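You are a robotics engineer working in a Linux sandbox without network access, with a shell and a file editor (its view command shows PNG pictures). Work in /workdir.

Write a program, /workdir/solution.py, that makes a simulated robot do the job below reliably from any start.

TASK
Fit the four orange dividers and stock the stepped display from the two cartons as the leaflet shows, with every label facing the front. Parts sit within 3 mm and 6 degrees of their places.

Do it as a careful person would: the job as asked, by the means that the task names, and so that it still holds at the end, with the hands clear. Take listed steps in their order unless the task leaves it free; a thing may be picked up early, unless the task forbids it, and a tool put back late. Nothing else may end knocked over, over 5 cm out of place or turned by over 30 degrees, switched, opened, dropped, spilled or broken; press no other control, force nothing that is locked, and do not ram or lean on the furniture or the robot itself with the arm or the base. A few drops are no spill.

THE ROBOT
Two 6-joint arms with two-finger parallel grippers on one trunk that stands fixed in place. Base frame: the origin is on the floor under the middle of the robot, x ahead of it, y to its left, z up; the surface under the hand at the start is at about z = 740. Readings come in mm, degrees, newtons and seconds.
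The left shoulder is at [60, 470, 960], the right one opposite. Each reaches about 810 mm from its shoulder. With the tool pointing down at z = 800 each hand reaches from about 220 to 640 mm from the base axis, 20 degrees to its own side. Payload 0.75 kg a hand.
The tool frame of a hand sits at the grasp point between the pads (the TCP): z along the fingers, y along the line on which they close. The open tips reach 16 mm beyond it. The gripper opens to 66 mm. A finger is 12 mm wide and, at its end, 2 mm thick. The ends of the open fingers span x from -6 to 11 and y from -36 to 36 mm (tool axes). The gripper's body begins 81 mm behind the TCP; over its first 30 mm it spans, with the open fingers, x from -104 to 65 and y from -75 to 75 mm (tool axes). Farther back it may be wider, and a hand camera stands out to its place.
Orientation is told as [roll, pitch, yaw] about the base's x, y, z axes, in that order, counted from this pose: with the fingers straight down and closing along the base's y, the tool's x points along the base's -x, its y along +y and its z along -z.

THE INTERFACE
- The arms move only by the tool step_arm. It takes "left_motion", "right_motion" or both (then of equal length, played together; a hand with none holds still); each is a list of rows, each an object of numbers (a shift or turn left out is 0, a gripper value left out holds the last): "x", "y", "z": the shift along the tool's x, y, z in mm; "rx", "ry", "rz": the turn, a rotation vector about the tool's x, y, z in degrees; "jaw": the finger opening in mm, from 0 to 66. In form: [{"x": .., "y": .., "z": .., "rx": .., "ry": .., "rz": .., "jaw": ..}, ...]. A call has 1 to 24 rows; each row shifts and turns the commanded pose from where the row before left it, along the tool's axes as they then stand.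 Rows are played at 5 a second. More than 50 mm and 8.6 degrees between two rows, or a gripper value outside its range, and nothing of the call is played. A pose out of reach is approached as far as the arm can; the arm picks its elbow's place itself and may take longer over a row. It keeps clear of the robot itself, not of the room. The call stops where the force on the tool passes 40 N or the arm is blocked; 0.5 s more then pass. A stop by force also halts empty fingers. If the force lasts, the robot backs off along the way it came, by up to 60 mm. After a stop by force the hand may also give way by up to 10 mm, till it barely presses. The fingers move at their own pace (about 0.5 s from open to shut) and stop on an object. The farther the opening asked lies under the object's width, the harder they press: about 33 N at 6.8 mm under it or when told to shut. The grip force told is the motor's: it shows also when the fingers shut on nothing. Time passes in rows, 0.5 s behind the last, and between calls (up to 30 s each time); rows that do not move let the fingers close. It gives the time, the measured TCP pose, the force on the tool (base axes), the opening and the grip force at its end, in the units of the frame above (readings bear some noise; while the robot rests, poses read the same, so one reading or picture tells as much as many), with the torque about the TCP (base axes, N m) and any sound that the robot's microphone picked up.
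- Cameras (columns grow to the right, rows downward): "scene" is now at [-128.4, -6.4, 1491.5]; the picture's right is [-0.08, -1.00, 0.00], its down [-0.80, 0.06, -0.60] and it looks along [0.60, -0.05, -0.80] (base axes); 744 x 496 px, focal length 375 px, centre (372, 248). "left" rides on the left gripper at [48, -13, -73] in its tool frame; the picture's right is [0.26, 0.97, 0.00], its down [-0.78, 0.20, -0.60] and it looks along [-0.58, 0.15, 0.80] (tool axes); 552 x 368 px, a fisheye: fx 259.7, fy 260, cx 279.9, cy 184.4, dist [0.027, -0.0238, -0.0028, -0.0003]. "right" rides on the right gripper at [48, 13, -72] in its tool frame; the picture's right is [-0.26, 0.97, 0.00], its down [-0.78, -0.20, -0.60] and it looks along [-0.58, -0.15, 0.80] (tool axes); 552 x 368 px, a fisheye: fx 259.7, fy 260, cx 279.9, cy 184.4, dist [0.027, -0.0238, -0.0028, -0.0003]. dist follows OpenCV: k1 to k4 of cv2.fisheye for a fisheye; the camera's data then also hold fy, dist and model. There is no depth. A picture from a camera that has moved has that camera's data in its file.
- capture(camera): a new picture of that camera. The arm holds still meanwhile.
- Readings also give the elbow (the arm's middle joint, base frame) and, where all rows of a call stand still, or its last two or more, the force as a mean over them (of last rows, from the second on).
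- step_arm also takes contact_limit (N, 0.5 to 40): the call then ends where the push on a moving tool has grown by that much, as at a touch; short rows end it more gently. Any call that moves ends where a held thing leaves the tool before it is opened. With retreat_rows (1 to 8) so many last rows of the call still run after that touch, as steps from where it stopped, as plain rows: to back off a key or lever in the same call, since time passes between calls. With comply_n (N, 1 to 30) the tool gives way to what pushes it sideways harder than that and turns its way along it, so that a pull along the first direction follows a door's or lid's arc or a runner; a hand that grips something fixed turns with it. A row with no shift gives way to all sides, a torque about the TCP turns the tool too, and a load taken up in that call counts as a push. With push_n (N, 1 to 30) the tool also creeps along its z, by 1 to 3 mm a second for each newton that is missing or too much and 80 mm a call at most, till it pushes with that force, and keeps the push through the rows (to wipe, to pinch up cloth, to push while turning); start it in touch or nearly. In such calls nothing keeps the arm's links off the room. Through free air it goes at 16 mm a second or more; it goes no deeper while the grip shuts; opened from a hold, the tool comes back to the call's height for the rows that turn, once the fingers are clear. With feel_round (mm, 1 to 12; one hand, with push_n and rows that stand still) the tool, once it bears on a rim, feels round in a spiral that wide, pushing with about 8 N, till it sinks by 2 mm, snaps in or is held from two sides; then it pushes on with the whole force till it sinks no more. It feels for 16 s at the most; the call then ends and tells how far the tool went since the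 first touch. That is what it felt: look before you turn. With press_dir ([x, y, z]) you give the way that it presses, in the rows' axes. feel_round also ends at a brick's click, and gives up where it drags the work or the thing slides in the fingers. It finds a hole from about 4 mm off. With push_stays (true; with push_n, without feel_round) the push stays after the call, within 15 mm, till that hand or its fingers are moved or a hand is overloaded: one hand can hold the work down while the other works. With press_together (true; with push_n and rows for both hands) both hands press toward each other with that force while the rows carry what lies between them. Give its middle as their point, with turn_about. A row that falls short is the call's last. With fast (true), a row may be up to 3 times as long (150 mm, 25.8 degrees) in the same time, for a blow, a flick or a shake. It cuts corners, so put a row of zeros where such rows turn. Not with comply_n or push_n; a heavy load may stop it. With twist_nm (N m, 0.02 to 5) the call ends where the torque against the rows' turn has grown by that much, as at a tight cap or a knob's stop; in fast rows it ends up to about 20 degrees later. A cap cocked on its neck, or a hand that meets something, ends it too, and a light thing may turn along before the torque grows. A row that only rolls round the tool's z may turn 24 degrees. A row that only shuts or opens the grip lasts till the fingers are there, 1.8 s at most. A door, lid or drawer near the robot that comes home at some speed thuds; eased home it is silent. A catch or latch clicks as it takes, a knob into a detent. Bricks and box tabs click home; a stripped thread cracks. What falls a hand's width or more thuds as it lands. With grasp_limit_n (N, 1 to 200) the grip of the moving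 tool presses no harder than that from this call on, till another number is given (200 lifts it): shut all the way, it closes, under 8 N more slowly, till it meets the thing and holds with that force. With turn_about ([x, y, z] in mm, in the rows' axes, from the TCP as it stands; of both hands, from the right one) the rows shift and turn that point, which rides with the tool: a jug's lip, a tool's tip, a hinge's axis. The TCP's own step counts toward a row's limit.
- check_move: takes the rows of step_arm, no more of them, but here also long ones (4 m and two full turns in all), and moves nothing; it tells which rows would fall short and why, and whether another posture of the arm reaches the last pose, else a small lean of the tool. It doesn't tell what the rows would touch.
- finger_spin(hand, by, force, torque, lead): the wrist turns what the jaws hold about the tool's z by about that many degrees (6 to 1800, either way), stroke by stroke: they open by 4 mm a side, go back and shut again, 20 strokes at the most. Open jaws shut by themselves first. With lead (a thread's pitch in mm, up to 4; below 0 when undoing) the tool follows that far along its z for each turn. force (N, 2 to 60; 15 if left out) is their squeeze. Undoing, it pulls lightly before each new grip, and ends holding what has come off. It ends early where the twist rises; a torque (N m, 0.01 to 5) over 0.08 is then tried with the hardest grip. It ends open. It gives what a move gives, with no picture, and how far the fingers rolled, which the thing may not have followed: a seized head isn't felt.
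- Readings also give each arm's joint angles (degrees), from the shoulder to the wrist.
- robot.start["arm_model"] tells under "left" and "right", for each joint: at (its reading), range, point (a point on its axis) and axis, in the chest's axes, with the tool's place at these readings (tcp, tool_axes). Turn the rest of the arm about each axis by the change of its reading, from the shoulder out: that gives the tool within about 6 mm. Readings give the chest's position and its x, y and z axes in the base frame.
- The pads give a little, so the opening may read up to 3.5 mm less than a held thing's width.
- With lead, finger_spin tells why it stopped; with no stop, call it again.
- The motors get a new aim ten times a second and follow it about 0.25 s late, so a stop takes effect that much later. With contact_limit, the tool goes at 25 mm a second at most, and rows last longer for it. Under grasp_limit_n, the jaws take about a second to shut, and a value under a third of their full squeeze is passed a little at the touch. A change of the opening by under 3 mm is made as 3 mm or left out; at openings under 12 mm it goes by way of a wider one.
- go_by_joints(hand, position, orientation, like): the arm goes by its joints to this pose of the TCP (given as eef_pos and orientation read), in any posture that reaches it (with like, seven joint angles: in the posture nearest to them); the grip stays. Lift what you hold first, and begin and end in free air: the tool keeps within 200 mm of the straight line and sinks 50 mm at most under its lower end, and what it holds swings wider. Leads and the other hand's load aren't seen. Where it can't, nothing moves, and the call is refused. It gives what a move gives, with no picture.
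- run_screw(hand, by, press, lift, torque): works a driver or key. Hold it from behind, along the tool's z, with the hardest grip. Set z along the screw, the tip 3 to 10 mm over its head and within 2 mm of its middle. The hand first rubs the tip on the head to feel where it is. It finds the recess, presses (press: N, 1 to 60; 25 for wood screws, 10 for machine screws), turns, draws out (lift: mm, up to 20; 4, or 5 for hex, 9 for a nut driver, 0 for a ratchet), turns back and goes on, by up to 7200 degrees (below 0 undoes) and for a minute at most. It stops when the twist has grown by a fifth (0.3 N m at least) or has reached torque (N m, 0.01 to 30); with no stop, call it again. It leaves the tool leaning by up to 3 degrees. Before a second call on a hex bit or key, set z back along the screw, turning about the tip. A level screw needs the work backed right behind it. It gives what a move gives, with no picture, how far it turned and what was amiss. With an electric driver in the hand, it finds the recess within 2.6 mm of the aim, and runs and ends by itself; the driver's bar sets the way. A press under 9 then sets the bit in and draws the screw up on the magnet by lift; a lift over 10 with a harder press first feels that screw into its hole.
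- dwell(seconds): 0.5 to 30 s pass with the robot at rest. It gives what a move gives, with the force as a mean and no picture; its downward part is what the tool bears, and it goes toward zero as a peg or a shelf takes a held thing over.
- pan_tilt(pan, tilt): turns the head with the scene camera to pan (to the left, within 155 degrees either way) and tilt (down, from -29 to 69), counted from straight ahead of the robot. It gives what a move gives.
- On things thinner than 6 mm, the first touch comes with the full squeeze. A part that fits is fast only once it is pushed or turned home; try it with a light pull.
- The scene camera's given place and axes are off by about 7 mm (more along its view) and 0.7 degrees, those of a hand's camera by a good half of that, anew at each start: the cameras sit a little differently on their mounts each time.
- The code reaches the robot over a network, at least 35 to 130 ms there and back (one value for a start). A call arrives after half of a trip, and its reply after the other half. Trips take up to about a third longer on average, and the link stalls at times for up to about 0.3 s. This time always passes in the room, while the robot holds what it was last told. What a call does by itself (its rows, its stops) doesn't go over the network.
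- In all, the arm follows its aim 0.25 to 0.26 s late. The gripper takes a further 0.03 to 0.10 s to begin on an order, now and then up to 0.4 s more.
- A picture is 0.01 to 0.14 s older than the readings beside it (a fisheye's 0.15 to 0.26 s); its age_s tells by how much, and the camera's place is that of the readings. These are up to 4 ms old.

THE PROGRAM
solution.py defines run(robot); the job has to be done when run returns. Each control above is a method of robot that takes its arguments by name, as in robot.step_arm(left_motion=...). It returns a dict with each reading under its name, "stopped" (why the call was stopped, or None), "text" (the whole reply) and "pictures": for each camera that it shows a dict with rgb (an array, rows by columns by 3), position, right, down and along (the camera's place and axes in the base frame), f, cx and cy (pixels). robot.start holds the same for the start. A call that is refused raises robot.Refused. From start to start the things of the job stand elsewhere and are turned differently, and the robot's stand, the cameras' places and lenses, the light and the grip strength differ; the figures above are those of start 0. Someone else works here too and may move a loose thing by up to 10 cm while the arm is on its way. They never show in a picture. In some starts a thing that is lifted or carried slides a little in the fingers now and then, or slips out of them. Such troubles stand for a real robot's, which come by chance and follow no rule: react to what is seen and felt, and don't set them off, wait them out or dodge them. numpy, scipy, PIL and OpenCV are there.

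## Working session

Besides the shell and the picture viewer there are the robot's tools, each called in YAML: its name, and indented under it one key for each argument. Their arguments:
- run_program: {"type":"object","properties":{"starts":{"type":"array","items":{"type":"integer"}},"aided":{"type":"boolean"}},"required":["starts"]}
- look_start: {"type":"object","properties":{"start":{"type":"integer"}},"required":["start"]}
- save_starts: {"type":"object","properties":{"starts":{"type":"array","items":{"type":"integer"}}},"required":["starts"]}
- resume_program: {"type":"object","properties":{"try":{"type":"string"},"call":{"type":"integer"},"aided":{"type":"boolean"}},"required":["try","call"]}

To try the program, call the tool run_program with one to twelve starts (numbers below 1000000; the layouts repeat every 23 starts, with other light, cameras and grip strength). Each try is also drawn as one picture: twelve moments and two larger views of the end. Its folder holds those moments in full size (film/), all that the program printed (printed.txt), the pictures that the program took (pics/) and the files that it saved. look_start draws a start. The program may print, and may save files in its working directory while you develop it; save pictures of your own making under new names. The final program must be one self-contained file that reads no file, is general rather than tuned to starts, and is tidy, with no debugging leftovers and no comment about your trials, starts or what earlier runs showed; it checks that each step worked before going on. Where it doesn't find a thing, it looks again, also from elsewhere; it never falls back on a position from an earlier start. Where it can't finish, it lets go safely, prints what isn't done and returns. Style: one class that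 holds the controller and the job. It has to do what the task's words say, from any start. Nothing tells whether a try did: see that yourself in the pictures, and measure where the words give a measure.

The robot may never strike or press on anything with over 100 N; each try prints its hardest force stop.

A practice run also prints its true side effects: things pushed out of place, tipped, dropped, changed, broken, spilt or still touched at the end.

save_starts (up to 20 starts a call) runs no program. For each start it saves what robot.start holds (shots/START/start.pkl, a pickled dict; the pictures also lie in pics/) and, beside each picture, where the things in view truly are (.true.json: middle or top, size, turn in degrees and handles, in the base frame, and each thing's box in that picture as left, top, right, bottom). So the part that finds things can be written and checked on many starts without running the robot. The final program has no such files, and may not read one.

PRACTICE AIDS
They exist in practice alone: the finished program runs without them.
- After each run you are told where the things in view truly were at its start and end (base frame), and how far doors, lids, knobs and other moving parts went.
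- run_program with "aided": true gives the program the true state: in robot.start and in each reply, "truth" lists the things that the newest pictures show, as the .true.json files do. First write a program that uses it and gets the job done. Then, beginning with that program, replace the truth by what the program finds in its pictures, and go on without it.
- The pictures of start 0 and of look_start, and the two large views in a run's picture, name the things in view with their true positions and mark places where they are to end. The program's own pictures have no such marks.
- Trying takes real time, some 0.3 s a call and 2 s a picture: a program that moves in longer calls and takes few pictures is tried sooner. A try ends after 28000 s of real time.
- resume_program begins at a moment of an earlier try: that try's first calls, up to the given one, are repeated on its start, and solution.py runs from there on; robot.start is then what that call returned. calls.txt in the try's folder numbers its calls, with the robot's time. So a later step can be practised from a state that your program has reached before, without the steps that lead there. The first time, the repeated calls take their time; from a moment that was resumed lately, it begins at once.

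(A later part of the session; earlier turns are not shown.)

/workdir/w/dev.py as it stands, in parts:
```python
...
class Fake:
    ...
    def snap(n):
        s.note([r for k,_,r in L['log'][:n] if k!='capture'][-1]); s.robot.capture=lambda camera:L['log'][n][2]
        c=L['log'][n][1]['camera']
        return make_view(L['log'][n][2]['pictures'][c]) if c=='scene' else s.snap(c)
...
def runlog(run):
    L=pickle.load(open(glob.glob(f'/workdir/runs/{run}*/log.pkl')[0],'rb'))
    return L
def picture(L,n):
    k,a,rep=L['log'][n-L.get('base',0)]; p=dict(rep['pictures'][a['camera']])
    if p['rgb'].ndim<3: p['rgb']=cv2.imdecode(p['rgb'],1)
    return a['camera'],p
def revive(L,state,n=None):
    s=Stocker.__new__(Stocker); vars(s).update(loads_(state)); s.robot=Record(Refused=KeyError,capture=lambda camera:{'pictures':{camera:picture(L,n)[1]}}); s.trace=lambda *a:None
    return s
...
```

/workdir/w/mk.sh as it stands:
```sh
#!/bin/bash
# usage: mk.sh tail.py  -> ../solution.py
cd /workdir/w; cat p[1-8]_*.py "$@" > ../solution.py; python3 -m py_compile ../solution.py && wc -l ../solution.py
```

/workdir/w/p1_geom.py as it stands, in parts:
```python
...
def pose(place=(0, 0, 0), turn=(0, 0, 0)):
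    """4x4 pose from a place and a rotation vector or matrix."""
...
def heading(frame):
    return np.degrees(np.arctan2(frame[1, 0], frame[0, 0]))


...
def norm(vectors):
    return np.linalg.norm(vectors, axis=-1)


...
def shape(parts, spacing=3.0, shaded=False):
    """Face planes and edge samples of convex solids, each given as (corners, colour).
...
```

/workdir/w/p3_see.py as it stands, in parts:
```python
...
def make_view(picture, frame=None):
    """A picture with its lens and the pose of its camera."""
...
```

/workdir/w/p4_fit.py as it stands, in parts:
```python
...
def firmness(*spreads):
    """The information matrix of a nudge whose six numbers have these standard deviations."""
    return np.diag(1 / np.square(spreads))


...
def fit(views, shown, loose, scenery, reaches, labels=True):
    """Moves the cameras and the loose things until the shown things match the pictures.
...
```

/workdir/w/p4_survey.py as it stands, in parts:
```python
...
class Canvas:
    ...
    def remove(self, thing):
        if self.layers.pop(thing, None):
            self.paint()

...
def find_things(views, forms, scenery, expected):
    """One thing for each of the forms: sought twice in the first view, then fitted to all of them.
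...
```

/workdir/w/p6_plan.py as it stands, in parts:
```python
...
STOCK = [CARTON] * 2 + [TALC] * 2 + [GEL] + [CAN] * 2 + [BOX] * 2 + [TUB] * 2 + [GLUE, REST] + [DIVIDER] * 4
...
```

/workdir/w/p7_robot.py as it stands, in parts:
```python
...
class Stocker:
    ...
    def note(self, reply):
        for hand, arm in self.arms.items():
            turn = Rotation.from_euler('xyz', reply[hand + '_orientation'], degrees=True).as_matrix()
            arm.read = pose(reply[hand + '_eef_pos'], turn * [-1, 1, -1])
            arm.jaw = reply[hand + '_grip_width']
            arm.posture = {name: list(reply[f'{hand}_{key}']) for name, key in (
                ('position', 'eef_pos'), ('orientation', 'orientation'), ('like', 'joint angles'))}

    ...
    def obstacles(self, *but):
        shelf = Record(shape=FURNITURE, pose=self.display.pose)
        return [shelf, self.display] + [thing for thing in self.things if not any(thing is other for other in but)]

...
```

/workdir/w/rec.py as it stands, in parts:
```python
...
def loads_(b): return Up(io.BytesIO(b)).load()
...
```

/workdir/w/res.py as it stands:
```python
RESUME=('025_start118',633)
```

```bash
cd /workdir/w; cat p4_fit.py p4_survey.py
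```

```text
# ------------------------------------------------------------------ fitting poses to pictures


def firmness(*spreads):
    """The information matrix of a nudge whose six numbers have these standard deviations."""
    return np.diag(1 / np.square(spreads))


def edge_evidence(view, thing, marks, reach):
    """Normal equations for a nudge of the thing that brings its edges onto those in the picture."""
    points = carry(thing.pose, (thing.shape.edge + thing.shape.trim)[marks.index])
    offsets, found = find_edges(view, project(view, points), marks, reach)
    rates = np.einsum('nk,nkj->nj', marks.normals, pixel_rates(view, points, thing.pose[:3, 3]))
    scale = max(0.45, reach / 4)
    weights = found / (1 + (offsets / scale) ** 2) ** 2 * marks.length / 25 / scale ** 2
    agreement = found / (1 + (offsets / max(scale, marks.shaded)) ** 2) ** 2
    return rates.T @ (rates * weights[:, None]), rates.T @ (weights * offsets), agreement @ marks.length, marks.length.sum()


def likeness(ink, seen, weight):
    """The correlation of a label with what is seen of it, and the ratio of their strengths."""
    ink_power, seen_power = (weight * ink ** 2).sum() + 1e-6, (weight * seen ** 2).sum() + 1e-6
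    return (weight * ink * seen).sum() / np.sqrt(ink_power * seen_power), np.sqrt(seen_power / ink_power), ink_power


def label_score(view, frame, form, depth, blur=1.3):
    """How surely the labels show at this pose: correlation, less for a scrap of a label."""
    best = 0
    for label in form.labels:
        _, pixels, weight = label_in_view(view, frame, label, depth)
        if weight.sum() > 150:
            ink, seen = np.moveaxis(band(np.dstack([label.ink, lookup(view.grey, pixels)]), weight, blur), -1, 0)
            correlation, _, power = likeness(ink, seen, weight)
            best = max(best, correlation * power / (power + 1))
    return best


def label_evidence(view, thing, depth, reach):
    """Normal equations for a nudge of the thing that brings its labels onto those in the picture."""
    matrix, vector, blur = np.zeros((6, 6)), np.zeros(6), max(0.8, reach / 4)
    for label in thing.shape.labels:
        points, pixels, weight = label_in_view(view, thing.pose, label, depth)
        if weight.sum() < 150:
            continue
        slope = np.dstack([lookup(view.grey, pixels + step) - lookup(view.grey, pixels - step) for step in np.eye(2) / 2])
        rates = pixel_rates(view, points.reshape(-1, 3), thing.pose[:3, 3]).reshape(*slope.shape, 6)
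        layers = np.dstack([label.ink, lookup(view.grey, pixels), np.einsum('hwk,hwkj->hwj', slope, rates)])
        layers, weight = band(layers, weight, blur).reshape(-1, 8), weight.ravel()
        correlation, gain, _ = likeness(layers[:, 0], layers[:, 1], weight)
        if correlation > 0.35:
            misses, rates = gain * layers[:, 0] - layers[:, 1], layers[:, 2:]
            noise = np.average(misses ** 2, weights=weight)
            weight = weight / (1 + misses ** 2 / (9 * noise)) / (noise * 250 * blur ** 2)
            matrix += rates.T @ (rates * weight[:, None])
            vector += rates.T @ (weight * misses)
    return matrix, vector


def as_camera_nudge(view, thing):
    """The nudge of the thing that looks the same as a nudge of the camera: 6x6."""
    out = -np.eye(6)
    out[:3, 3:] = np.radians(np.cross(np.eye(3), view.pose[:3, 3] - thing.pose[:3, 3])).T
    return out


def around(thing, view, scenery):
    return [other for other in scenery + view.blockers if other is not thing]


def fit(views, shown, loose, scenery, reaches, labels=True):
    """Moves the cameras and the loose things until the shown things match the pictures.

    Each of them is tied to its .guess by its .firm. The shown things get a .match from 0 to 1.
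    """
    movers = views + loose
    pairs = [Record(view=view, thing=thing) for thing in shown for view in views]
    for pair in pairs:
        pair.others = around(pair.thing, pair.view, scenery)
        pair.depth = depth_map(pair.view, pair.others) if labels and pair.thing.shape.labels else None
    for turn, reach in enumerate(reaches):
        matrix, vector = np.zeros((6 * len(movers),) * 2), np.zeros(6 * len(movers))
        for thing in shown:
            thing.agreed = thing.seen = 0
        for pair in pairs:
            view, thing = pair.view, pair.thing
            if turn == 0 or reach != reaches[turn - 1] or thing.shape.shaded:
                pair.marks = outline(view, thing, pair.others)
            if not len(pair.marks.index):
                continue
            normal, right, agreed, seen = edge_evidence(view, thing, pair.marks, reach)
            thing.agreed, thing.seen = thing.agreed + agreed, thing.seen + seen
            if pair.depth is not None:
                more = label_evidence(view, thing, pair.depth, reach)
                normal, right = normal + more[0], right + more[1]
            link = np.hstack([as_camera_nudge(view, thing) * (mover is view) + np.eye(6) * (mover is thing)
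                              for mover in movers])
            matrix += link.T @ normal @ link
            vector += link.T @ right
        spans = [slice(6 * place, 6 * place + 6) for place in range(len(movers))]
        for mover, span in zip(movers, spans):
            mover.evidence = matrix[span, span].copy()
            matrix[span, span] += mover.firm
            vector[span] += mover.firm @ difference(mover.pose, mover.guess)
        doubt = np.linalg.inv(matrix)
        for mover, span in zip(movers, spans):
            mover.pose, mover.doubt = nudged(mover.pose, doubt[span] @ vector), doubt[span, span]
    for thing in shown:
        thing.match = thing.agreed / (thing.seen + 20)


def steady(view):
    """A copy of the view whose camera a fit leaves where it is."""
    return Record(**{**vars(view), 'guess': view.pose, 'firm': 1e6 * np.eye(6)})


def turned(frame, angle):
    return frame @ pose(turn=Z * angle)


def peaks(scores, places, apart, count):
    """The indices of the best scores whose places lie apart."""
    scores, chosen = scores.copy(), []
    while len(chosen) < count and np.isfinite(scores.max()):
        chosen.append(scores.argmax())
        scores[norm(places - places[chosen[-1]]) < apart] = -np.inf
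    return chosen


def locate(view, thing, scenery, span, rise, any_heading):
    """The best fit of a standing thing within span of its place and about rise of its height, as a new record."""
    form, others = thing.shape, around(thing, view, scenery)
    depth, camera = depth_map(view, others) if form.labels else None, steady(view)
    scenery = [other for other in scenery if other is not thing]
    shifts = spread(*[np.linspace(-span, span, 2 * round(span / 1.8) + 1)] * 2, (-rise, 0, rise))
    oval, tilts = form in (TALC, GLUE), (3, 1.5) if form is DIVIDER else (3, 3) if form.upright else (0.2, 0.2)
    options, scores = [], []
    for turn in (0,) if not any_heading else (0, 180) if form is BOX else range(0, 180, 20) if oval else (0,):
        trial = Record(shape=form, pose=turned(thing.pose, turn))
        options += [shifted(trial.pose, shift) for shift in shifts]
        scores += list(edge_scores(view, trial, others, np.array(options[-len(shifts):]), 2.5))
    places = np.c_[np.array(options)[:, :2, 3], 6 * np.array(options)[:, :2, 0]]
    starts = [options[index] for index in peaks(np.array(scores), places, 4, 5)]
    trials = []
    for start in starts[:1] + [thing.pose] + starts[1:]:
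        trial = Record(shape=form, pose=start, guess=pose(thing.pose[:3, 3], start[:3, :3]),
                       firm=firmness(span / 3, span / 3, rise, *tilts, 8))
        fit([camera], [trial], [trial], scenery, (5, 4, 3, 3), labels=False)
        if form.labels and form is not BOX:
            turns = np.arange(-12, 13, 3)
            turns = turns if not any_heading else np.r_[turns, turns + 180] if oval else range(0, 360, 4)
            score, turn = max((label_score(view, turned(trial.pose, turn), form, depth, 1.8), turn) for turn in turns)
            if score > 0.4:
                trial.pose, trial.guess = turned(trial.pose, turn), turned(trial.guess, turn)
        fit([camera], [trial], [trial], scenery, (4, 3, 3, 2, 2))
        trial.label = label_score(view, trial.pose, form, depth)
        trials.append(trial)
        if trial.match > 0.65 and trial.label > 0.7:
            break
    return max(trials, key=lambda trial: trial.match + trial.label)


def fit_held(view, form, start, grip, scenery, spreads, reaches):
    """The fit of a held thing whose shift and turn about the grip have these spreads: ahead, across the fingers, up."""
    across = view.tool[:3, 1]
    ahead = unit(np.cross(across, start[:3, 2]))
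    about_grip = np.eye(6)
    about_grip[:3, 3:] = np.radians(np.cross(np.eye(3), grip - start[:3, 3])).T
    link = np.kron(np.eye(2), [ahead, across, np.cross(ahead, across)]) @ about_grip
    trial = Record(shape=form, pose=start, guess=start, firm=link.T @ firmness(*spreads) @ link)
    fit([steady(view)], [trial], [trial], scenery, reaches)
    return trial


def portrait(view, thing, scenery):
    """A copy of the thing's shape with the very outline and looks that it has in this picture."""
    form, eye, others = Record(**vars(thing.shape)), view.pose[:3, 3], around(thing, view, scenery)
    marks = outline(view, thing, others)
    if len(marks.index):
        points = carry(thing.pose, form.edge[marks.index])
        offsets, found = find_edges(view, project(view, points), marks, 5)
        rates = np.einsum('nk,nkj->nj', marks.normals, pixel_rates(view, points, eye)[..., :3]) @ thing.pose[:3, :3]
        near = found * np.exp(-norm(form.edge[:, None] - form.edge[marks.index]) ** 2 / 30)
        form.trim = near @ (rates * (offsets / norm(rates) ** 2)[:, None]) / (near.sum(1, keepdims=True) + 0.05)
    height, width = view.free.shape
    pixels = spread(np.arange(0, height, 2.0), np.arange(0, width, 2.0))[:, ::-1]
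    rays = rays_of(view, pixels)
    depth, which = cast(eye, rays, [thing] + others)[:2]
    inside = cv2.erode(np.uint8((which == 0) & is_free(view, pixels)).reshape(height // 2, -1), np.ones((7, 7)))
    left, top, wide, high = cv2.boundingRect(inside)
    if inside.sum() > 900:
        layers = np.c_[carry(inverse(thing.pose), eye + rays * np.minimum(depth, 400)[:, None]),
                       -rays @ thing.pose[:3, :3] * inside.reshape(-1, 1), lookup(view.grey, pixels)]
        layers = layers.reshape(*inside.shape, 7)[top:top + high, left:left + wide]
        form.labels = [Record(points=layers[..., :3], normals=layers[..., 3:6], ink=layers[..., 6])]
    return form


def locate_held(view, thing, scenery):
    """The best fit of a held thing's portrait, as a new record.

    Unless it sits as it did, it is also sought lower down, and swung as far as its weight could take it.
    """
    form, grip, across = thing.portrait, carry(view.tool, thing.grasp.contact), view.tool[:3, 1]
    others = scenery + view.blockers
    depth = depth_map(view, others)

    def settled(start, spreads, reaches):
        trial = fit_held(view, form, start, grip, scenery, spreads, reaches)
        trial.label = label_score(view, trial.pose, form, depth)
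        trial.score = trial.match + trial.label
        return trial

    thin = thing.shape is DIVIDER
    trials = [settled(thing.pose, (0.5, 0.4, 0.7, 1, 0.5, 1) if thin else (1.5, 0.5, 1.5, 1.5, 2.5, 1.2), (5, 4, 3, 2, 2))]
    if thing.shape is BOX:
        squaring = np.degrees(np.cross(thing.pose[:3, 0], across)) * np.sign(thing.pose[:3, 0] @ across)
        trials += [settled(nudged(thing.pose, np.r_[0, 0, 0, share * squaring], grip), (1.5, 2, 2, 4, 2.5, 2), (7, 5, 4, 3, 2, 2))
                   for share in (0.3, 0.8)]
    if max(trial.label for trial in trials) < 0.8:
        shifts = spread(range(-6, 7, 3), range(-18, 4, 3)) @ [unit(np.cross(across, Z)), Z]
        options, scores, lever = [], [], grip - carry(thing.pose, form.middle) + 3 * Z
        hanging = np.degrees(np.arctan2(np.cross(lever, Z) @ across, lever[2]))
        for swing in np.arange(min(hanging, 0) // 4 - 5, max(hanging, 0) // 4 + 6) * 4:
            swung = Record(shape=form, pose=nudged(thing.pose, np.r_[0, 0, 0, swing * across], grip))
            options += [shifted(swung.pose, shift) for shift in shifts]
            scores += list(edge_scores(view, swung, others, np.array(options[-len(shifts):]), 4))
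        options = np.array(options)
        for index in peaks(np.array(scores), (options[:, :3] @ [[30, -30], [0, 0], [0, 0], [1, 1]]).reshape(-1, 6), 8, 4):
            trials.append(settled(options[index], (2, 0.5, 2, 1, 3, 1), (9, 9, 6, 6, 4, 3, 2, 2)))
    trials[0].score += 0.15 if thin else 0.05
    return max(trials, key=lambda trial: trial.score)


def likely_displays(view, options):
    """Of many poses of the display, three apart whose teal strips lie best on teal in the picture."""
    red, green, blue = np.moveaxis(cv2.GaussianBlur(view.image, (0, 0), 0.7) + 6, -1, 0)
    teal = np.clip((np.log(np.minimum(green, 1.1 * blue) / red) - 0.1) / 0.3, 0, 1) * view.free
    teal = cv2.GaussianBlur(teal, (0, 0), 1 if view.dist is None else 3)
    ys = np.r_[np.linspace(-205, 205, 24), -235, -222, 222, 235]
    points = np.array([(x, y, z) for x, z in ((0, 6), (0, 18), (88.6, 52), (176.9, 84), (176.9, 112)) for y in ys])
    pixels = project(view, points @ options[:, :3, :3].transpose(0, 2, 1) + options[:, None, :3, 3])
    scores = lookup(teal, pixels) @ np.where(np.abs(points[:, 1]) < 214, 1, -1)
    return options[peaks(scores, pixels.reshape(len(options), -1) / np.sqrt(len(points)), 8, 3)]


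# ------------------------------------------------------------------ finding things by their colours

# For each colour the logs of red over green, blue over green and green, less the table's; then their spreads.
TINTS = {WOOD: (0, 0, 0, 0.03, 0.04, 0.16), CARD: (0.07, -0.07, -0.45, 0.04, 0.05, 0.2),
         PALE: (-0.12, 0.18, 0.2, 0.04, 0.05, 0.22), WHITE: (-0.12, 0.18, 0.15, 0.04, 0.05, 0.3),
         BLACK: (-0.09, 0.2, -1.35, 0.1, 0.16, 0.3), SAGE: (-0.25, -0.08, 0, 0.04, 0.05, 0.2),
         BLUE: (-0.52, 0.4, -0.05, 0.15, 0.07, 0.3), MINT: (-0.15, -0.02, 0.1, 0.04, 0.06, 0.3),
         ORANGE: (0.6, -0.27, -0.7, 0.12, 0.12, 0.3), PLUM: (-0.05, 0.15, -0.5, 0.1, 0.15, 0.4)}


def patches(form, count=1200):
    """Points spread evenly over a shape's surface, each with its normal (as long as its area) and its tint."""
    hulls = [ConvexHull(corners) for corners, _ in form.parts]
    triangles = np.vstack([hull.points[hull.simplices] for hull in hulls])
    normals = np.vstack([hull.equations[:, :3] for hull in hulls])
    tints = np.repeat([list(TINTS).index(colour) for _, colour in form.parts], [hull.nsimplex for hull in hulls])
    sides = triangles[:, 1:] - triangles[:, :1]
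    areas = np.cumsum(norm(np.cross(sides[:, 0], sides[:, 1])) / 2)
    draws = np.arange(count)[:, None] * [0.8191725, 0.6710436, 0.5497005] % 1
    face = np.searchsorted(areas, draws[:, 0] * areas[-1])
    shares = np.where(draws[:, 1:].sum(1, keepdims=True) > 1, 1 - draws[:, 1:], draws[:, 1:])
    points = triangles[face, 0] + np.einsum('ns,nsk->nk', shares, sides[face])
    bare = gaps(points + normals[face] / 2, [Record(shape=form, pose=pose())]) > 0
    return Record(points=points[bare], normals=normals[face[bare]] * areas[-1] / count, tints=tints[face[bare]])


class Canvas:
    """A view, and how well the things put into it so far explain each of its pixels."""

    def __init__(self, view, scenery):
        self.view, self.eye = view, view.pose[:3, 3]
        self.rays = rays_of(view, spread(*map(np.arange, view.free.shape))[:, ::-1]).astype(np.float32)
        depth, _, _, colour = cast(self.eye, self.rays, scenery + view.blockers)
        red, green, blue = np.log(cv2.GaussianBlur(view.image, (0, 0), 0.6) + 10).reshape(-1, 3).T
        looks, on_table = np.c_[red - green, blue - green, green], (colour == WOOD).all(1)
        looks -= np.median(looks[on_table & (view.free.ravel() > 0)], 0)
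        self.agreement = np.array([np.float16(1 / (1 + (norm((looks - tint[:3]) / tint[3:]) ** 2 / 6) ** 2))
                                   for tint in TINTS.values()])
        self.ground = np.float32([np.where(view.free.ravel(), depth, 0), self.explained(colour, np.arange(len(depth)))])
        self.layers = {}
        self.paint()

    def explained(self, colours, pixels):
        out = np.full(len(pixels), 0.8)
        for colour, agreement in zip(TINTS, self.agreement):
            alike = (colours == colour).all(1)
            out[alike] = agreement[pixels[alike]]
        return out

    def paint(self):
        self.depth, self.current = self.ground.copy()
        for pixels, depth, explained in self.layers.values():
            front = depth < self.depth[pixels]
            self.depth[pixels[front]], self.current[pixels[front]] = depth[front], explained[front]

    def add(self, thing):
        middle = carry(thing.pose, thing.shape.middle) - self.eye
        pixels = np.flatnonzero(self.rays @ middle > np.sqrt(max(middle @ middle - thing.shape.radius ** 2, 0)))
        depth, _, _, colour = cast(self.eye, self.rays[pixels], [thing])
        self.layers[thing] = pixels, depth, self.explained(colour, pixels)
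        self.paint()

    def remove(self, thing):
        if self.layers.pop(thing, None):
            self.paint()

    def gains(self, surface, options, count):
        """By how many square millimetres a thing at each of the poses would explain the picture better."""
        points, normals, tints = surface.points[:count], surface.normals[:count], surface.tints[:count]
        if len(options) * len(points) > 5 * BATCH:
            return np.concatenate([self.gains(surface, half, count) for half in np.array_split(options, 2)])
        eyes = np.einsum('mi,mij->mj', self.eye - options[:, :3, 3], options[:, :3, :3])
        distance = norm(eyes[:, None] - points)
        areas = np.maximum(eyes @ normals.T - (points * normals).sum(1), 0) / distance
        pixels = project(self.view, points @ options[:, :3, :3].transpose(0, 2, 1) + options[:, None, :3, 3])
        height, width = self.view.free.shape
        index = np.clip(pixels.round().astype(int), 0, (width - 1, height - 1)) @ (1, width)
        gain = (self.agreement[tints, index] - self.current[index]) * (distance < self.depth[index] + 3)
        return (gain * areas).sum(1) * len(surface.points) / len(points)


def ground(spots, floors):
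    """The height of what is under each x and y."""
    sky, table = np.array([500, 0, 1e5]), floors[0].pose[2, 3]
    rays = unit(np.c_[spots, np.full(len(spots), table)] - sky)
    return np.maximum(sky[2] + rays[:, 2] * cast(sky, rays, floors)[0], table)


def stood(form, places, floors):
    """Poses of a thing at each x, y and heading on what is there; a divider is in a slot, a lying bottle may slope."""
    out, table = np.tile(np.eye(4), (len(places), 1, 1)), floors[0].pose[2, 3]
    heights, slopes = ground(places[:, :2], floors), np.zeros(len(places))
    if form.upright:
        lengths, tilts = np.arange(form.low[0] + 5, form.high[0] - 4, 7), np.array([0, 6, -6, 13, -13, 20, -20])
        spots = places[:, None, :2] - ring(places[:, 2], 1, 1)[:, None] * lengths[:, None]
        under = ground(spots.reshape(-1, 2), floors).reshape(len(places), 1, -1)
        rests = (under + np.outer(np.tan(np.radians(tilts)), lengths)).max(2)
        heights, slopes = rests.min(1), tilts[rests.argmin(1)]
    out[:, :3, :3] = Rotation.from_euler('ZY', np.c_[places[:, 2], slopes], degrees=True).as_matrix()
    out[:, :3, 3] = np.c_[places[:, :2], np.maximum(heights - SLOT_DEPTH, table + 7) if form is DIVIDER else heights]
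    if form in (CARTON, REST):
        out[:, 2, 3] = table
    return out


def best_stand(canvases, form, scenery, near=None):
    """The thing that explains the pictures best by its colours and its edges, anywhere on the table or near a pose."""
    surface, round_one, pitch = patches(form), form in ROUND, max(6, form.radius / 10)
    floors = [other for other in scenery if other.shape in (DISPLAY, CARTON) or getattr(other, 'home', False)]

    def gains(options):
        return sum(canvas.gains(surface, options, 900000 // len(options)) for canvas in canvases)

    if near is None:
        places = spread(np.arange(190, 860, pitch), floors[0].pose[1, 3] + np.arange(-660, 660, pitch),
                        [0, 90] if form.upright else [0])
        places = places[np.argsort(-gains(stood(form, places, floors)))[:300]]
        turns = [0] if round_one else range(-180, 180, 15) if form.upright else range(-90, 90, 15)
        places = (places[:, None] + spread([0], [0], turns)).reshape(-1, 3)
        starts = places[peaks(gains(stood(form, places, floors)), places * [1, 1, pitch / 12], 3 * pitch, 5)]
    else:
        starts = [(*near[:2, 3], heading(near) + turn) for turn in (range(0, 180, 45) if form in (TALC, GLUE) else [0])]
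    trials = []
    for place in starts:
        for step in (8, 5, 3, 1.5):
            places = place + step * spread((0, -1, 1), (0, -1, 1), [0] if round_one else (0, -1, 1))
            place = places[gains(stood(form, places, floors)).argmax()]
        start = stood(form, place[None], floors)[0]
        slack, reaches = (8, (8, 8, 6, 4, 3, 2)) if form is CARTON else (3, (3, 2))
        firm = firmness(slack, slack, *[3 if form.upright else 0.01] * 3, 0.01 if round_one else 5)
        trial = Record(shape=form, pose=start, guess=start, firm=firm)
        fit([steady(canvas.view) for canvas in canvases], [trial], [trial], scenery, reaches, labels=False)
        trial.gain, trial.known, trial.home = gains(trial.pose[None])[0], False, False
        trial.score = trial.gain * (0.5 + trial.match * form.shaded)
        trials.append(trial)
    return max(trials, key=lambda trial: trial.score)


def find_things(views, forms, scenery, expected):
    """One thing for each of the forms: sought twice in the first view, then fitted to all of them.

    Till its own turn comes, each is taken to be where it is expected. A thing that explains little is sought anew
    in all the views, a bottle also lying on its side.
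    """
    canvases, found = [Canvas(view, scenery) for view in views], list(expected)
    for canvas in canvases:
        for thing in filter(None, found):
            canvas.add(thing)
    for used, anywhere in ((canvases[:1], True), (canvases[:1], True), (canvases, False)):
        for index, form in enumerate(forms):
            old, found[index] = found[index], None
            others = scenery + [*filter(None, found)]
            for canvas in canvases:
                canvas.remove(old)
            best = best_stand(used, form, others, None if anywhere else old.pose)
            if len(used) > 1 and best.gain < 0.06 * form.radius ** 2 * len(used):
                best = best_stand(used, form, others)
            if len(used) > 1 and best.match < 0.4 and form in FALLEN:
                lying = best_stand(used, FALLEN[form], others)
                best = lying if lying.score > 1.35 * best.score else best
            found[index] = best
            for canvas in canvases:
                canvas.add(best)
    return found
```

```bash
cd /workdir/w; cat sv2.py mock.py rec.py e9.py e12.py dev.py
```

```text
from dev import *
import dev
def surveys(run):
    L=runlog(run); log=L['log']; base=L.get('base',0)
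    for n in sorted(L['states']):
        caps=[i for i in range(n+1,min(n+40,base+len(log))) if log[i-base][0]=='capture'][:7]
        if len(caps)==7 and [log[i-base][1]['camera'] for i in caps]==['scene']+['left']*3+['right']*3 and not any(n<k<caps[0] for k in L['states']):
            s=revive(L,L['states'][n]); views=[]
            if not s.places: continue
            s.things=[t for t in s.things if t.home]
            for i in caps:
                s.note([r for k,_,r in log[:i-base] if k!='capture'][-1]); c,p=picture(L,i)
                if c=='scene':
                    v=make_view(p); v.pose=v.guess=s.display.pose@s.head; v.firm=firmness(4,4,4,.4,.4,.4); fit([v],[s.display],[],s.obstacles(),(5,5,3,3,2,2))
                else: s.robot.capture=lambda camera:{'pictures':{camera:p}}; v=s.snap(c)
                views.append(v)
            w=list(STOCK)
            for t in s.things: w.remove(t.shape)
            yield n,s,views,w,log[caps[0]-base][2].get('truth')
if __name__=='__main__':
  for run in sys.argv[1:]:
    for k,(n,s,views,w,tr) in enumerate(surveys(run)):
        if k>1: break
        found=find_things(views,w,s.obstacles()); cs=[Canvas(v,s.obstacles()) for v in views]; out=[]; t0=time.time()
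        for f in found:
            for c in cs: c.add(f)
        for f in found:
            if f.shape in FALLEN:
                for c in cs: c.remove(f)
                g=best_stand(cs,FALLEN[f.shape],s.obstacles()+[o for o in found if o is not f])
                for c in cs: c.add(f)
                out.append('%s %.2f/%.2f x%.2f'%(f.shape.name[:3],f.match,g.match,g.score/f.score)+(' %s %.0f'%(g.pose[:3,3].round(),heading(g.pose)) if g.score>f.score else ''))
        print(run,n,*out,'%.0fs'%(time.time()-t0),sep=' | ',flush=True)
# runs the job's logic on an ideal robot with ideal sight: mock.py "layouts"
from dry import *
import dev, dry
class Bot:
    class Refused(Exception): pass
    def __init__(s,start): s.start=start; s.cmd={h:read_pose(start,h) for h in SIDES}; s.jaw={h:66. for h in SIDES}; s.n=0; s.rng=np.random.default_rng(0); s.want=None
    def reply(s):
        out=dict(stopped=None,text='')
        for h in SIDES:
            q=joints_for(h,s.cmd[h]); tq=loads(chain(h,q)); T=chain(h,q+sag(tq)-drag(tq)*s.job.arms[h].way+s.rng.normal(0,.06,6))[-1]
            out.update({h+'_eef_pos':T[:3,3],h+'_orientation':Rotation.from_matrix(T[:3,:3]*[-1,1,-1]).as_euler('xyz',degrees=True),h+'_grip_width':s.jaw[h],h+'_joint angles':[0]*7,h+'_wrist_force':[0,0,0]})
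        return out
    def step_arm(s,**k):
        s.n+=1
        for h in SIDES:
            for r in k.get(h+'_motion',[]):
                assert np.all(np.isfinite(list(r.values())))
                s.cmd[h]=s.cmd[h]@pose([r.get(c,0) for c in 'xyz'],[r.get(c,0) for c in('rx','ry','rz')])
                if 'jaw' in r: s.jaw[h]=r['jaw'] or (s.want.width-1.5 if 'grasp_limit_n' in k else 0)
        return s.reply()
class Ideal(Stocker):
    def trace(s,tag,*a):
        if tag=='leg': l=a[0]; g=l.grasp.tool; s.out.append('%s:%s%d%s'%(l.thing.shape.name[:3],l.hand[0],np.degrees(np.arccos(np.clip(-(l.thing.pose@g)[2,2],-1,1))).round(),'' if l.last else '>'))
    def look(s,hand,thing,span,any_heading=False):  thing.known=True; thing.pose=s.stances(thing)[0]; return Record(label=1,match=1)
    def watch_load(s,hand): t=s.arms[hand].held; t.pose=s.tool(hand)@t.in_hand; t.portrait=t.shape
    def survey(s,close=True):
        for t in s.all:
            if t not in s.things: s.things.append(t)
    def pick(s,hand,thing,grasp): s.robot.want=grasp; return super().pick(hand,thing,grasp)
def ideal(n):
    w=world(n); r=Bot(w.robot.start); s=r.job=Ideal(r); s.display.pose=w.display.pose; s.things=w.things; s.all=list(w.things); s.out=[]; s.list_places(); return s
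def play(s,n=''):
    t0=time.time(); s.work()
    for h in SIDES: s.let_go(h)
    print(n,' '.join(s.out),'| open',len(s.open_places()),'calls',s.robot.n,'%.0fs'%(time.time()-t0),flush=True)
if __name__=='__main__':
    for n in eval(sys.argv[1]): play(ideal(n),n)


import pickle, time, io, glob, os, traceback
np.set_printoptions(suppress=True, precision=2, linewidth=200)
SHAPES = {k: v for k, v in list(globals().items()) if isinstance(v, Record) and hasattr(v, 'planes')}
SHAPES.update({'L' + v.name: v for v in FALLEN.values()})
class Pk(pickle.Pickler):
    def persistent_id(s, o):
        if isinstance(o, Record):
            for k, v in SHAPES.items():
                if v is o: return k
            if hasattr(o, 'planes'): return 'F1' if o is FINGERS[1] else 'F-1' if o is FINGERS[-1] else 'none'
    def reducer_override(s, o):
        if type(o) is Record: return types_ns, (), vars(o)
        return NotImplemented
from argparse import Namespace as types_ns
class Up(pickle.Unpickler):
    def persistent_load(s, k): return None if k == 'none' else FINGERS[int(k[1:])] if k in ('F1', 'F-1') else SHAPES[k]
    def find_class(s, m, n): return Record if n == 'Namespace' else super().find_class(m, n)
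def dumps(o): f = io.BytesIO(); Pk(f).dump(o); return f.getvalue()
def loads_(b): return Up(io.BytesIO(b)).load()
class Rec:
    """records all calls"""
    def __init__(s, robot): s.r = robot; s.start = robot.start; s.Refused = robot.Refused; s.log = [('start', {}, robot.start)]; s.truth = robot.start.get('truth'); s.base = 0; s.seen = {}
    def __getattr__(s, name):
        def call(**k):
            rep = getattr(s.r, name)(**k); s.log.append((name, k, {**rep, 'pictures': {c: {**p, 'rgb': cv2.imencode('.png', np.asarray(p['rgb']))[1]} for c, p in (rep.get('pictures') or {}).items()}}))
            if rep.get('truth'):
                s.truth = rep['truth']
                if k.get('camera') == 'scene': s.seen = dict(enumerate(s.truth))
            return rep
        return call
    @property
    def n(s): return len(s.log) - 1 + s.base
NAMES = {'shelf divider': DIVIDER, 'divider rest': REST, 'shallow carton': CARTON, 'baby talc bottle': TALC, 'body spray can': CAN, 'blue gel bottle': GEL,
         'mint toothpaste box': BOX, 'cotton swab tub': TUB, 'school glue bottle': GLUE}
def from_truth(tr):
    return [Record(shape=NAMES[t['name']], pose=pose((*t['centre'][:2], t['foot_top_z'][0]), (0, 0, t['yaw'] + 90)), known=False, tilt=t['tilt'], centre=t['centre']) for t in tr if t['name'] in NAMES]
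def vs_truth(r, form, frame):
    c = [t for t in from_truth(r.truth or []) if t.shape is (form.upright or form)]
    if not c: return ''
    mid = carry(frame, Z * form.high[2] / 2); t = min(c, key=lambda t: norm(t.centre - mid))
    return 'true-est %s yaw %.1f tilt %d z0 %d' % ((t.centre - mid).round(1), wrapped(heading(t.pose) - heading(frame), form.period), t.tilt, t.pose[2, 3])
_locate, _held = locate, locate_held
LAST = Record()
def locate(*a):
    f = _locate(*a)
    if getattr(LAST, 'view', None) is not a[0] or f.match > LAST.found.match: LAST.found = f
    LAST.view = a[0]; return f
def locate_held(*a): LAST.found = _held(*a); return LAST.found
class Dev(Stocker):
    looks, states = [], {}
    def state(s): return dumps({k: v for k, v in vars(s).items() if k != 'robot'})
    def mark(s): Dev.states[s.robot.n] = s.state()
    def trace(s, tag, *a):
        if tag == 'leg':
            l = a[0]; g = l.grasp.tool; T = l.target @ g
            a = (l.thing.shape.name, l.hand, 'pitch %.0f az %.0f' % (np.degrees(np.arccos(-g[2, 2])), heading(T @ pose(turn=Y * 180))), g[:3, 3], 'to', l.target[:3, 3].round(), l.last, round(l.cost, 1), 't', round(time.time() - T0))
            print('#%d' % s.robot.n, end=' ')
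        else: print('     ', end='')
        print(tag, *a)
    def keep(s, kind, hand, thing, args, before):
        Dev.looks.append(dict(kind=kind, hand=hand, index=s.things.index(thing), args=args, state=before, n=s.robot.n, after=thing.pose))
    def look(s, hand, thing, span, any_heading=False):
        b = s.state(); ok = super().look(hand, thing, span, any_heading); f = LAST.found; s.keep('look', hand, thing, (span, any_heading), b)
        home = [p for p in s.places if p.thing is thing]; off = difference(s.display.pose @ home[0].pose, thing.pose) if home else [99]
        print('   #%d look %s %s m %.2f l %.2f' % (s.robot.n, thing.shape.name, bool(ok), f.match, f.label), vs_truth(s.robot, thing.shape, f.pose), 'OFF %s' % off[[0, 1, 2, 5]].round(1) if norm(off[:3]) < 20 else '')
        return ok
    def watch_load(s, hand):
        thing = s.arms[hand].held; b = s.state(); old = thing.in_hand; standing = thing.portrait is None; out = super().watch_load(hand); s.keep('held', hand, thing, (standing,), b)
        print('   #%d held jaw %.1f %s moved %s lean %.1f' % (s.robot.n, s.arms[hand].jaw, 'first' if standing else 'm %.2f l %.2f' % (LAST.found.match, LAST.found.label), difference(old @ thing.grasp.tool @ pose(thing.grasp.contact), thing.in_hand @ thing.grasp.tool @ pose(thing.grasp.contact)).round(1), lean(thing.pose)), vs_truth(s.robot, thing.shape, thing.pose))
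        return out
    def fill(s, place): s.mark(); return super().fill(place)
    def survey(s, close=True):
        s.mark(); n = s.robot.n; super().survey(close); tr = from_truth(s.robot.seen.values()); out = []
        for f in s.things:
            c = [norm(t.pose[:2, 3] - f.pose[:2, 3]) for t in tr if t.shape is f.shape]
            if not f.home: out.append('%s %s' % ((f.shape.name or 'box')[:4] + '_L' * bool(f.shape.upright), '%.0f' % min(c) if c else f.pose[:3, 3].round()))
        print('#%d survey' % n, *out)
    def pick(s, *a): s.mark(); return super().pick(*a)
    def put(s, *a): s.mark(); return super().put(*a)
    def insert(s, *a): s.mark(); return super().insert(*a)
    def lean_in(s, *a): s.mark(); return super().lean_in(*a)
T0 = time.time(); SHOW = False
def session(robot, body, resume=None):
    r = Rec(robot); out = sys.stdout; sys.stdout = open('trace.txt', 'w', buffering=1)
    if resume:
        s = Dev.__new__(Dev); L = pickle.load(open(glob.glob('/workdir/runs/%s*/log.pkl' % resume[0])[0], 'rb')); vars(s).update(loads_(L['states'][resume[1]])); s.robot = r; r.base = resume[1]
    else: s = Dev(r)
    try: body(r, s)
    except Exception: traceback.print_exc(file=sys.stdout)
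    finally:
        s.mark(); print('calls', r.n, 'time', round(time.time() - T0)); sys.stdout = out; T = open('trace.txt').readlines()
        print(''.join(l for l in T if SHOW or l[0] not in ' #')[-2500 - 9000 * SHOW:], 'legs', sum(' leg ' in l for l in T))
        pickle.dump(dict(log=r.log, base=r.base, looks=Dev.looks, states=Dev.states), open('log.pkl', 'wb'))
import sys
def body(r, s):
    if not s.places: s.run()
    else:
        s.work()
        for h in SIDES: s.let_go(h)
        print('open', [p.shape.name for p in s.open_places()])
    r.capture(camera='scene')
def run(robot): session(robot, body, RESUME)
RESUME = None
def body(r, s):
    s.recheck = lambda: None
    s.state = lambda: dumps({k: v for k, v in vars(s).items() if k not in ('robot', 'recheck', 'state')})
    s.work()
    for h in SIDES: s.let_go(h)
    print('open', [p.shape.name for p in s.open_places()])
    r.capture(camera='scene')
def run(robot): session(robot, body, RESUME)
SHOW = True
import sys, pickle, glob, json, os, time
exec(compile(''.join(open(_f).read() for _f in sorted(glob.glob(os.path.dirname(os.path.abspath(__file__))+'/p[1-8]_*.py'))),'/workdir/solution.py','exec'))
np.set_printoptions(suppress=True, precision=2, linewidth=170)
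def loadpic(f):
    f=f[:-4] if f.endswith('.png') else f
    d=json.load(open(f+'.json')); d['rgb']=cv2.imread(f+'.png')[:,:,::-1].copy(); return d
def save(n,im): cv2.imwrite(n,np.ascontiguousarray(im[...,::-1]))
def show(view,things,others=None,sc=2,g=.7,flip=True,roi=None):
    im=np.clip(view.image/np.percentile(view.image[...,1],97)*.9,0,1)**g*255
    im=cv2.resize(im.astype(np.uint8),None,fx=sc,fy=sc,interpolation=cv2.INTER_CUBIC)
    for t in things:
        m=outline(view,t,[o for o in (things if others is None else others) if o is not t]); px=project(view,carry(t.pose,t.shape.edge[m.index]))
        if not len(px): continue
        off,ok=find_edges(view,px,m,2)
        for u,k in zip(px,ok): cv2.circle(im,tuple((((u+.5)*sc-.5)*16).round().astype(int).tolist()),12,(0,255,0) if k else (255,0,0),-1,cv2.LINE_AA,4)
    if roi is not None: im=im[int(roi[1]*sc):int(roi[3]*sc),int(roi[0]*sc):int(roi[2]*sc)]
    return np.ascontiguousarray(im[::-1,::-1]) if flip and view.dist is not None else im
def grid(ims,cols):
    H=max(i.shape[0] for i in ims); W=max(i.shape[1] for i in ims)
    ims=[cv2.copyMakeBorder(i,0,H-i.shape[0],0,W-i.shape[1],0) for i in ims]
    while len(ims)%cols: ims.append(np.zeros_like(ims[0]))
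    return np.vstack([np.hstack(ims[i:i+cols]) for i in range(0,len(ims),cols)])
def edge_ids(form):
    """for each edge sample: the two corner indices (global) and the share between them"""
    out=np.zeros((len(form.edge),3)); base=0
    for k,(c,_) in enumerate(form.parts):
        for i in np.flatnonzero(form.owner==k):
            d=c-form.edge[i]; u=unit(form.along[i]); t=d@u; on=norm(d-t[:,None]*u)<1e-4
            a=np.flatnonzero(on&(t<0)); b=np.flatnonzero(on&(t>0)); a=a[t[a].argmax()]; b=b[t[b].argmin()]
            out[i]=base+a,base+b,-t[a]/(t[b]-t[a])
        base+=len(c)
    return out[:,0].astype(int),out[:,1].astype(int),out[:,2]
def param_rates(make,p,form):
    """d(edge sample)/d(param): (n,3,k)"""
    a,b,t=edge_ids(form); C=form.corners; out=[]
    for k in range(len(p)):
        q=np.array(p,float); q[k]+=.01; D=(np.vstack([x[0] for x in make(q)])-C)/.01; out.append(D[a]*(1-t[:,None])+D[b]*t[:,None])
    return np.stack(out,-1)
def ori2R(o): return Rotation.from_euler('xyz', o, degrees=True).as_matrix() @ np.diag([-1.,1,-1])
def read_pose(rep,h): return pose(rep[h+'_eef_pos'],ori2R(rep[h+'_orientation']))
def truth_pose(t): return pose((*t['centre'][:2],t['foot_top_z'][0]),(0,0,t['yaw']+90))
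def T_(shape,p,**k): return Record(shape=shape,pose=p,guess=p,**k)
class Fake:
    Refused=KeyError
    def __init__(s,start): s.start=start
def restore(run):
    L=pickle.load(open(glob.glob(f'../runs/{run}*/log.pkl')[0],'rb')); s=Stocker(Fake(L['log'][0][2]))
    for f in glob.glob(f'../runs/{run}*/recal.pkl'): L.update(pickle.load(open(f,'rb')))
    s.errors,s.sightings,s.display_guess=L['errors'],L['sightings'],L['guess']; s.display.pose=L['display']
    def snap(n):
        s.note([r for k,_,r in L['log'][:n] if k!='capture'][-1]); s.robot.capture=lambda camera:L['log'][n][2]
        c=L['log'][n][1]['camera']
        return make_view(L['log'][n][2]['pictures'][c]) if c=='scene' else s.snap(c)
    L['caps']=[n for n,(k,a,_) in enumerate(L['log']) if k=='capture']
    return s,L,snap

def wire(im,view,T,parts,sc,col=(255,0,0)):
    for c in parts:
        f=shape([(c,BLACK)],1.5); px=project(view,carry(T,f.edge))
        for u in px: cv2.circle(im,tuple((((u+.5)*sc-.5)*16).round().astype(int).tolist()),8,col,-1,cv2.LINE_AA,4)
    return im

def names(): return {'shelf divider': DIVIDER, 'divider rest': REST, 'shallow carton': CARTON, 'baby talc bottle': TALC, 'body spray can': CAN, 'blue gel bottle': GEL,
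         'mint toothpaste box': BOX, 'cotton swab tub': TUB, 'school glue bottle': GLUE}
def things_of(tr): return [T_(names()[t['name']],truth_pose(t),name=t['name']) for t in tr if t['name'] in names()]
def upright(view,centre,size,px=420,g=.8):
    """pinhole crop looking at centre, z up"""
    eye=view.pose[:3,3]; f=unit(centre-eye); r=unit(np.cross(f,Z)); d=np.cross(f,r); a=np.linspace(-size/2,size/2,px)
    P=centre+a[None,:,None]*r+a[:,None,None]*d; im=lookup(view.image,project(view,P),cv2.INTER_CUBIC)
    return (np.clip(im/np.percentile(view.image[...,1],97)*.9,0,1)**g*255).astype(np.uint8)
def with_cartons(th):
    th=[t for t in th if t.name!='shallow carton']
    for n,rel in(('blue gel bottle',pose((0,-45,4),(0,0,70))),('baby talc bottle',pose((80,45,4),(0,0,35)))):
        t=[t for t in th if t.name==n][0]; th.append(T_(CARTON,t.pose@inverse(rel),name='shallow carton',home=False))
    return th
_src=open(os.path.dirname(os.path.abspath(__file__))+'/rec.py').read()
exec(_src[:_src.index('class Rec:')])
def runlog(run):
    L=pickle.load(open(glob.glob(f'/workdir/runs/{run}*/log.pkl')[0],'rb'))
    return L
def picture(L,n):
    k,a,rep=L['log'][n-L.get('base',0)]; p=dict(rep['pictures'][a['camera']])
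    if p['rgb'].ndim<3: p['rgb']=cv2.imdecode(p['rgb'],1)
    return a['camera'],p
def revive(L,state,n=None):
    s=Stocker.__new__(Stocker); vars(s).update(loads_(state)); s.robot=Record(Refused=KeyError,capture=lambda camera:{'pictures':{camera:picture(L,n)[1]}}); s.trace=lambda *a:None
    return s
def aims_of(L):
    """per step_arm call: hand, commanded joints per row, read joints after"""
    log=L['log']; out=[]
    if L.get('base'): st=loads_(L['states'][min(L['states'])]); aim={h:st['arms'][h].aim for h in SIDES}
    else: aim={h:read_pose(log[0][2],h) for h in SIDES}
    for n,(k,a,rep) in enumerate(log):
        if k!='step_arm': continue
        for h in SIDES:
            if h+'_motion' in a:
                P=[]
                for r in a[h+'_motion']: aim[h]=aim[h]@pose([r.get(c,0) for c in 'xyz'],[r.get(c,0) for c in('rx','ry','rz')]); P.append(aim[h])
                out.append(Record(n=n+L.get('base',0),hand=h,cmd=joints_for(h,np.array(P)),q=np.array(rep[h+'_joint angles'])[[0,1,3,4,5,6]],read=joints_for(h,read_pose(rep,h)),jaw=rep[h+'_grip_width'],stopped=rep['stopped'],force=np.array(rep[h+'_wrist_force']),time=rep['time'],text=rep['text']))
    return out
```

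```bash
cd /workdir/w; export OMP_NUM_THREADS=1 OPENBLAS_NUM_THREADS=1
cat > sv2.py <<'E'
from dev import *
import dev
def surveys(run):
    L=runlog(run); log=L['log']; base=L.get('base',0)
    for n in sorted(L['states']):
        caps=[i for i in range(n+1,min(n+40,base+len(log))) if log[i-base][0]=='capture'][:7]
        if len(caps)==7 and [log[i-base][1]['camera'] for i in caps]==['scene']+['left']*3+['right']*3 and not any(n<k<caps[0] for k in L['states']):
            s=revive(L,L['states'][n]); views=[]
            if not s.places: continue
            before=[t for t in s.things if not t.home]
            s.things=[t for t in s.things if t.home]
            for i in caps:
                s.note([r for k,_,r in log[:i-base] if k!='capture'][-1]); c,p=picture(L,i)
                if c=='scene':
                    v=make_view(p); v.pose=v.guess=s.display.pose@s.head; v.firm=firmness(4,4,4,.4,.4,.4); fit([v],[s.display],[],s.obstacles(),(5,5,3,3,2,2))
                else: s.robot.capture=lambda camera:{'pictures':{camera:p}}; v=s.snap(c)
                views.append(v)
            w=list(STOCK)
            for t in s.things: w.remove(t.shape)
            ex=[]
            for f in w: ex.append(next((t for t in before if t.shape is f and t not in ex),None))
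            nxt=[k for k in sorted(L['states']) if k>n]
            old=[t for t in loads_(L['states'][nxt[0]])['things'] if not t.home] if nxt else []
            yield n,s,views,w,ex,old
if __name__=='__main__':
  for run in sys.argv[2:]:
    for k,(n,s,views,w,ex,old) in enumerate(surveys(run)):
        if sys.argv[1]!='all' and n not in eval(sys.argv[1]) and k not in eval(sys.argv[1]): continue
        t0=time.time(); found=find_things(views,w,s.obstacles(),ex); out=[]
        for f in found:
            c=[norm(t.pose[:2,3]-f.pose[:2,3]) for t in old if t.shape is f.shape]
            d=min(c) if c else 999
            out.append('%s%s %.0f'%((f.shape.name or '')[:3],'_L'*bool(f.shape.upright),d)+(' %s h%.0f m%.2f'%(f.pose[:3,3].round(),heading(f.pose),f.match) if d>6 else ''))
        print(run,n,*out,'%.0fs'%(time.time()-t0),sep=' | ',flush=True)
E
./mk.sh rec.py e9.py
(timeout 500 python3 mock.py "(0,9,2)" > o1.txt 2>&1 &) ; timeout 550 python3 sv2.py all 028_start248; cat o1.txt
```

```text
2058 ../solution.py
028_start248 | 56 |  7 [ 560. -347.  740.] h-1 m0.43 |  5 | tal 1 | tal 0 | gel 1 | can 1 | can 1 | too 0 | too 2 | tub 1 | tub 0 | glu 0 |  1 | div 0 | div 1 | div 2 | div 1 | 33s
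028_start248 | 173 |  3 |  3 | tal 1 | tal 0 | gel 1 | can 0 | can 2 | too 0 | too 0 | tub 1 | tub 1 | glu 0 |  2 | div 0 | 38s
028_start248 | 431 |  5 |  3 | too 0 | tub 0 | tub 0 | glu 2 |  0 | 25s
028_start248 | 462 |  2 |  2 | too 1 | tub 1 | tub 1 | glu 1 |  0 | 21s
028_start248 | 630 |  2 |  1 | tub_L 999 [540.  52. 759.] h-35 m0.43 | glu 369 [ 477. -299.  744.] h116 m0.38 |  0 | 25s
028_start248 | 660 |  2 |  2 | tub 0 | glu_L 999 [540.  31. 792.] h-78 m0.29 |  2 | 26s
028_start248 | 689 |  3 |  1 | tub 0 | glu_L 999 [540.  31. 793.] h-77 m0.32 |  1 | 27s
028_start248 | 718 |  3 |  2 | tub 0 | glu_L 999 [542.  31. 792.] h-80 m0.32 |  1 | 26s
028_start248 | 747 |  3 |  2 | tub 0 | glu_L 999 [542.  31. 794.] h-78 m0.28 |  2 | 26s
028_start248 | 774 |  6 [ 564. -347.  740.] h-1 m0.42 |  4 | tub 6 | glu_L 999 [540.  29. 793.] h-81 m0.27 |  1 | 27s
028_start248 | 802 |  7 [ 564. -346.  740.] h-1 m0.41 |  3 | tub 0 | glu 3 |  0 | 26s
028_start248 | 830 |  7 [ 564. -347.  740.] h-1 m0.41 |  1 | tub 4 | glu_L 999 [540.  29. 793.] h-82 m0.32 |  0 | 25s
028_start248 | 859 |  3 |  1 | tub 12 [ 480. -293.  744.] h-0 m0.09 | glu_L 999 [542.  30. 794.] h-79 m0.26 |  1 | 26s
028_start248 | 887 |  3 |  2 | tub 0 | glu 1 |  1 | 27s
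0 div:l60 div:r35 div:l35 div:r24 can:r24> can:r53 tal:l45 can:r45 tal:l35 gel:r35 too:l14 too:l12> too:l18 tub:r35 tub:r24 glu:r24 | open 0 calls 298 46s
9 div:l60 div:r35 div:l35 div:r24 can:r24> can:r53 tal:l45 can:r35 tal:l60 gel:r35 too:l14 too:l14 tub:r35 tub:r24 glu:r24 | open 0 calls 301 47s
2 div:r56 div:r45 div:r53 div:r24 tal:l66 can:r24> can:r60 tal:l53 can:r24> can:r45 gel:r35 too:l24> too:l28 too:l12> too:l28 tub:r35 tub:r24 glu:r24 | open 0 calls 323 43s
```

```bash
cd /workdir/w; echo "RESUME=('028_start248',630)" > res.py; ./mk.sh rec.py e12.py res.py; ls ../runs | tail -20
```

```text
2059 ../solution.py
025_start131
025_start135
025_start137
025_start140
025_start2026
025_start77777
026_start131
027_start118
028_start230
028_start235
028_start236
028_start237
028_start238
028_start240
028_start241
028_start242
028_start243
028_start248
028_start250
028_start251
```

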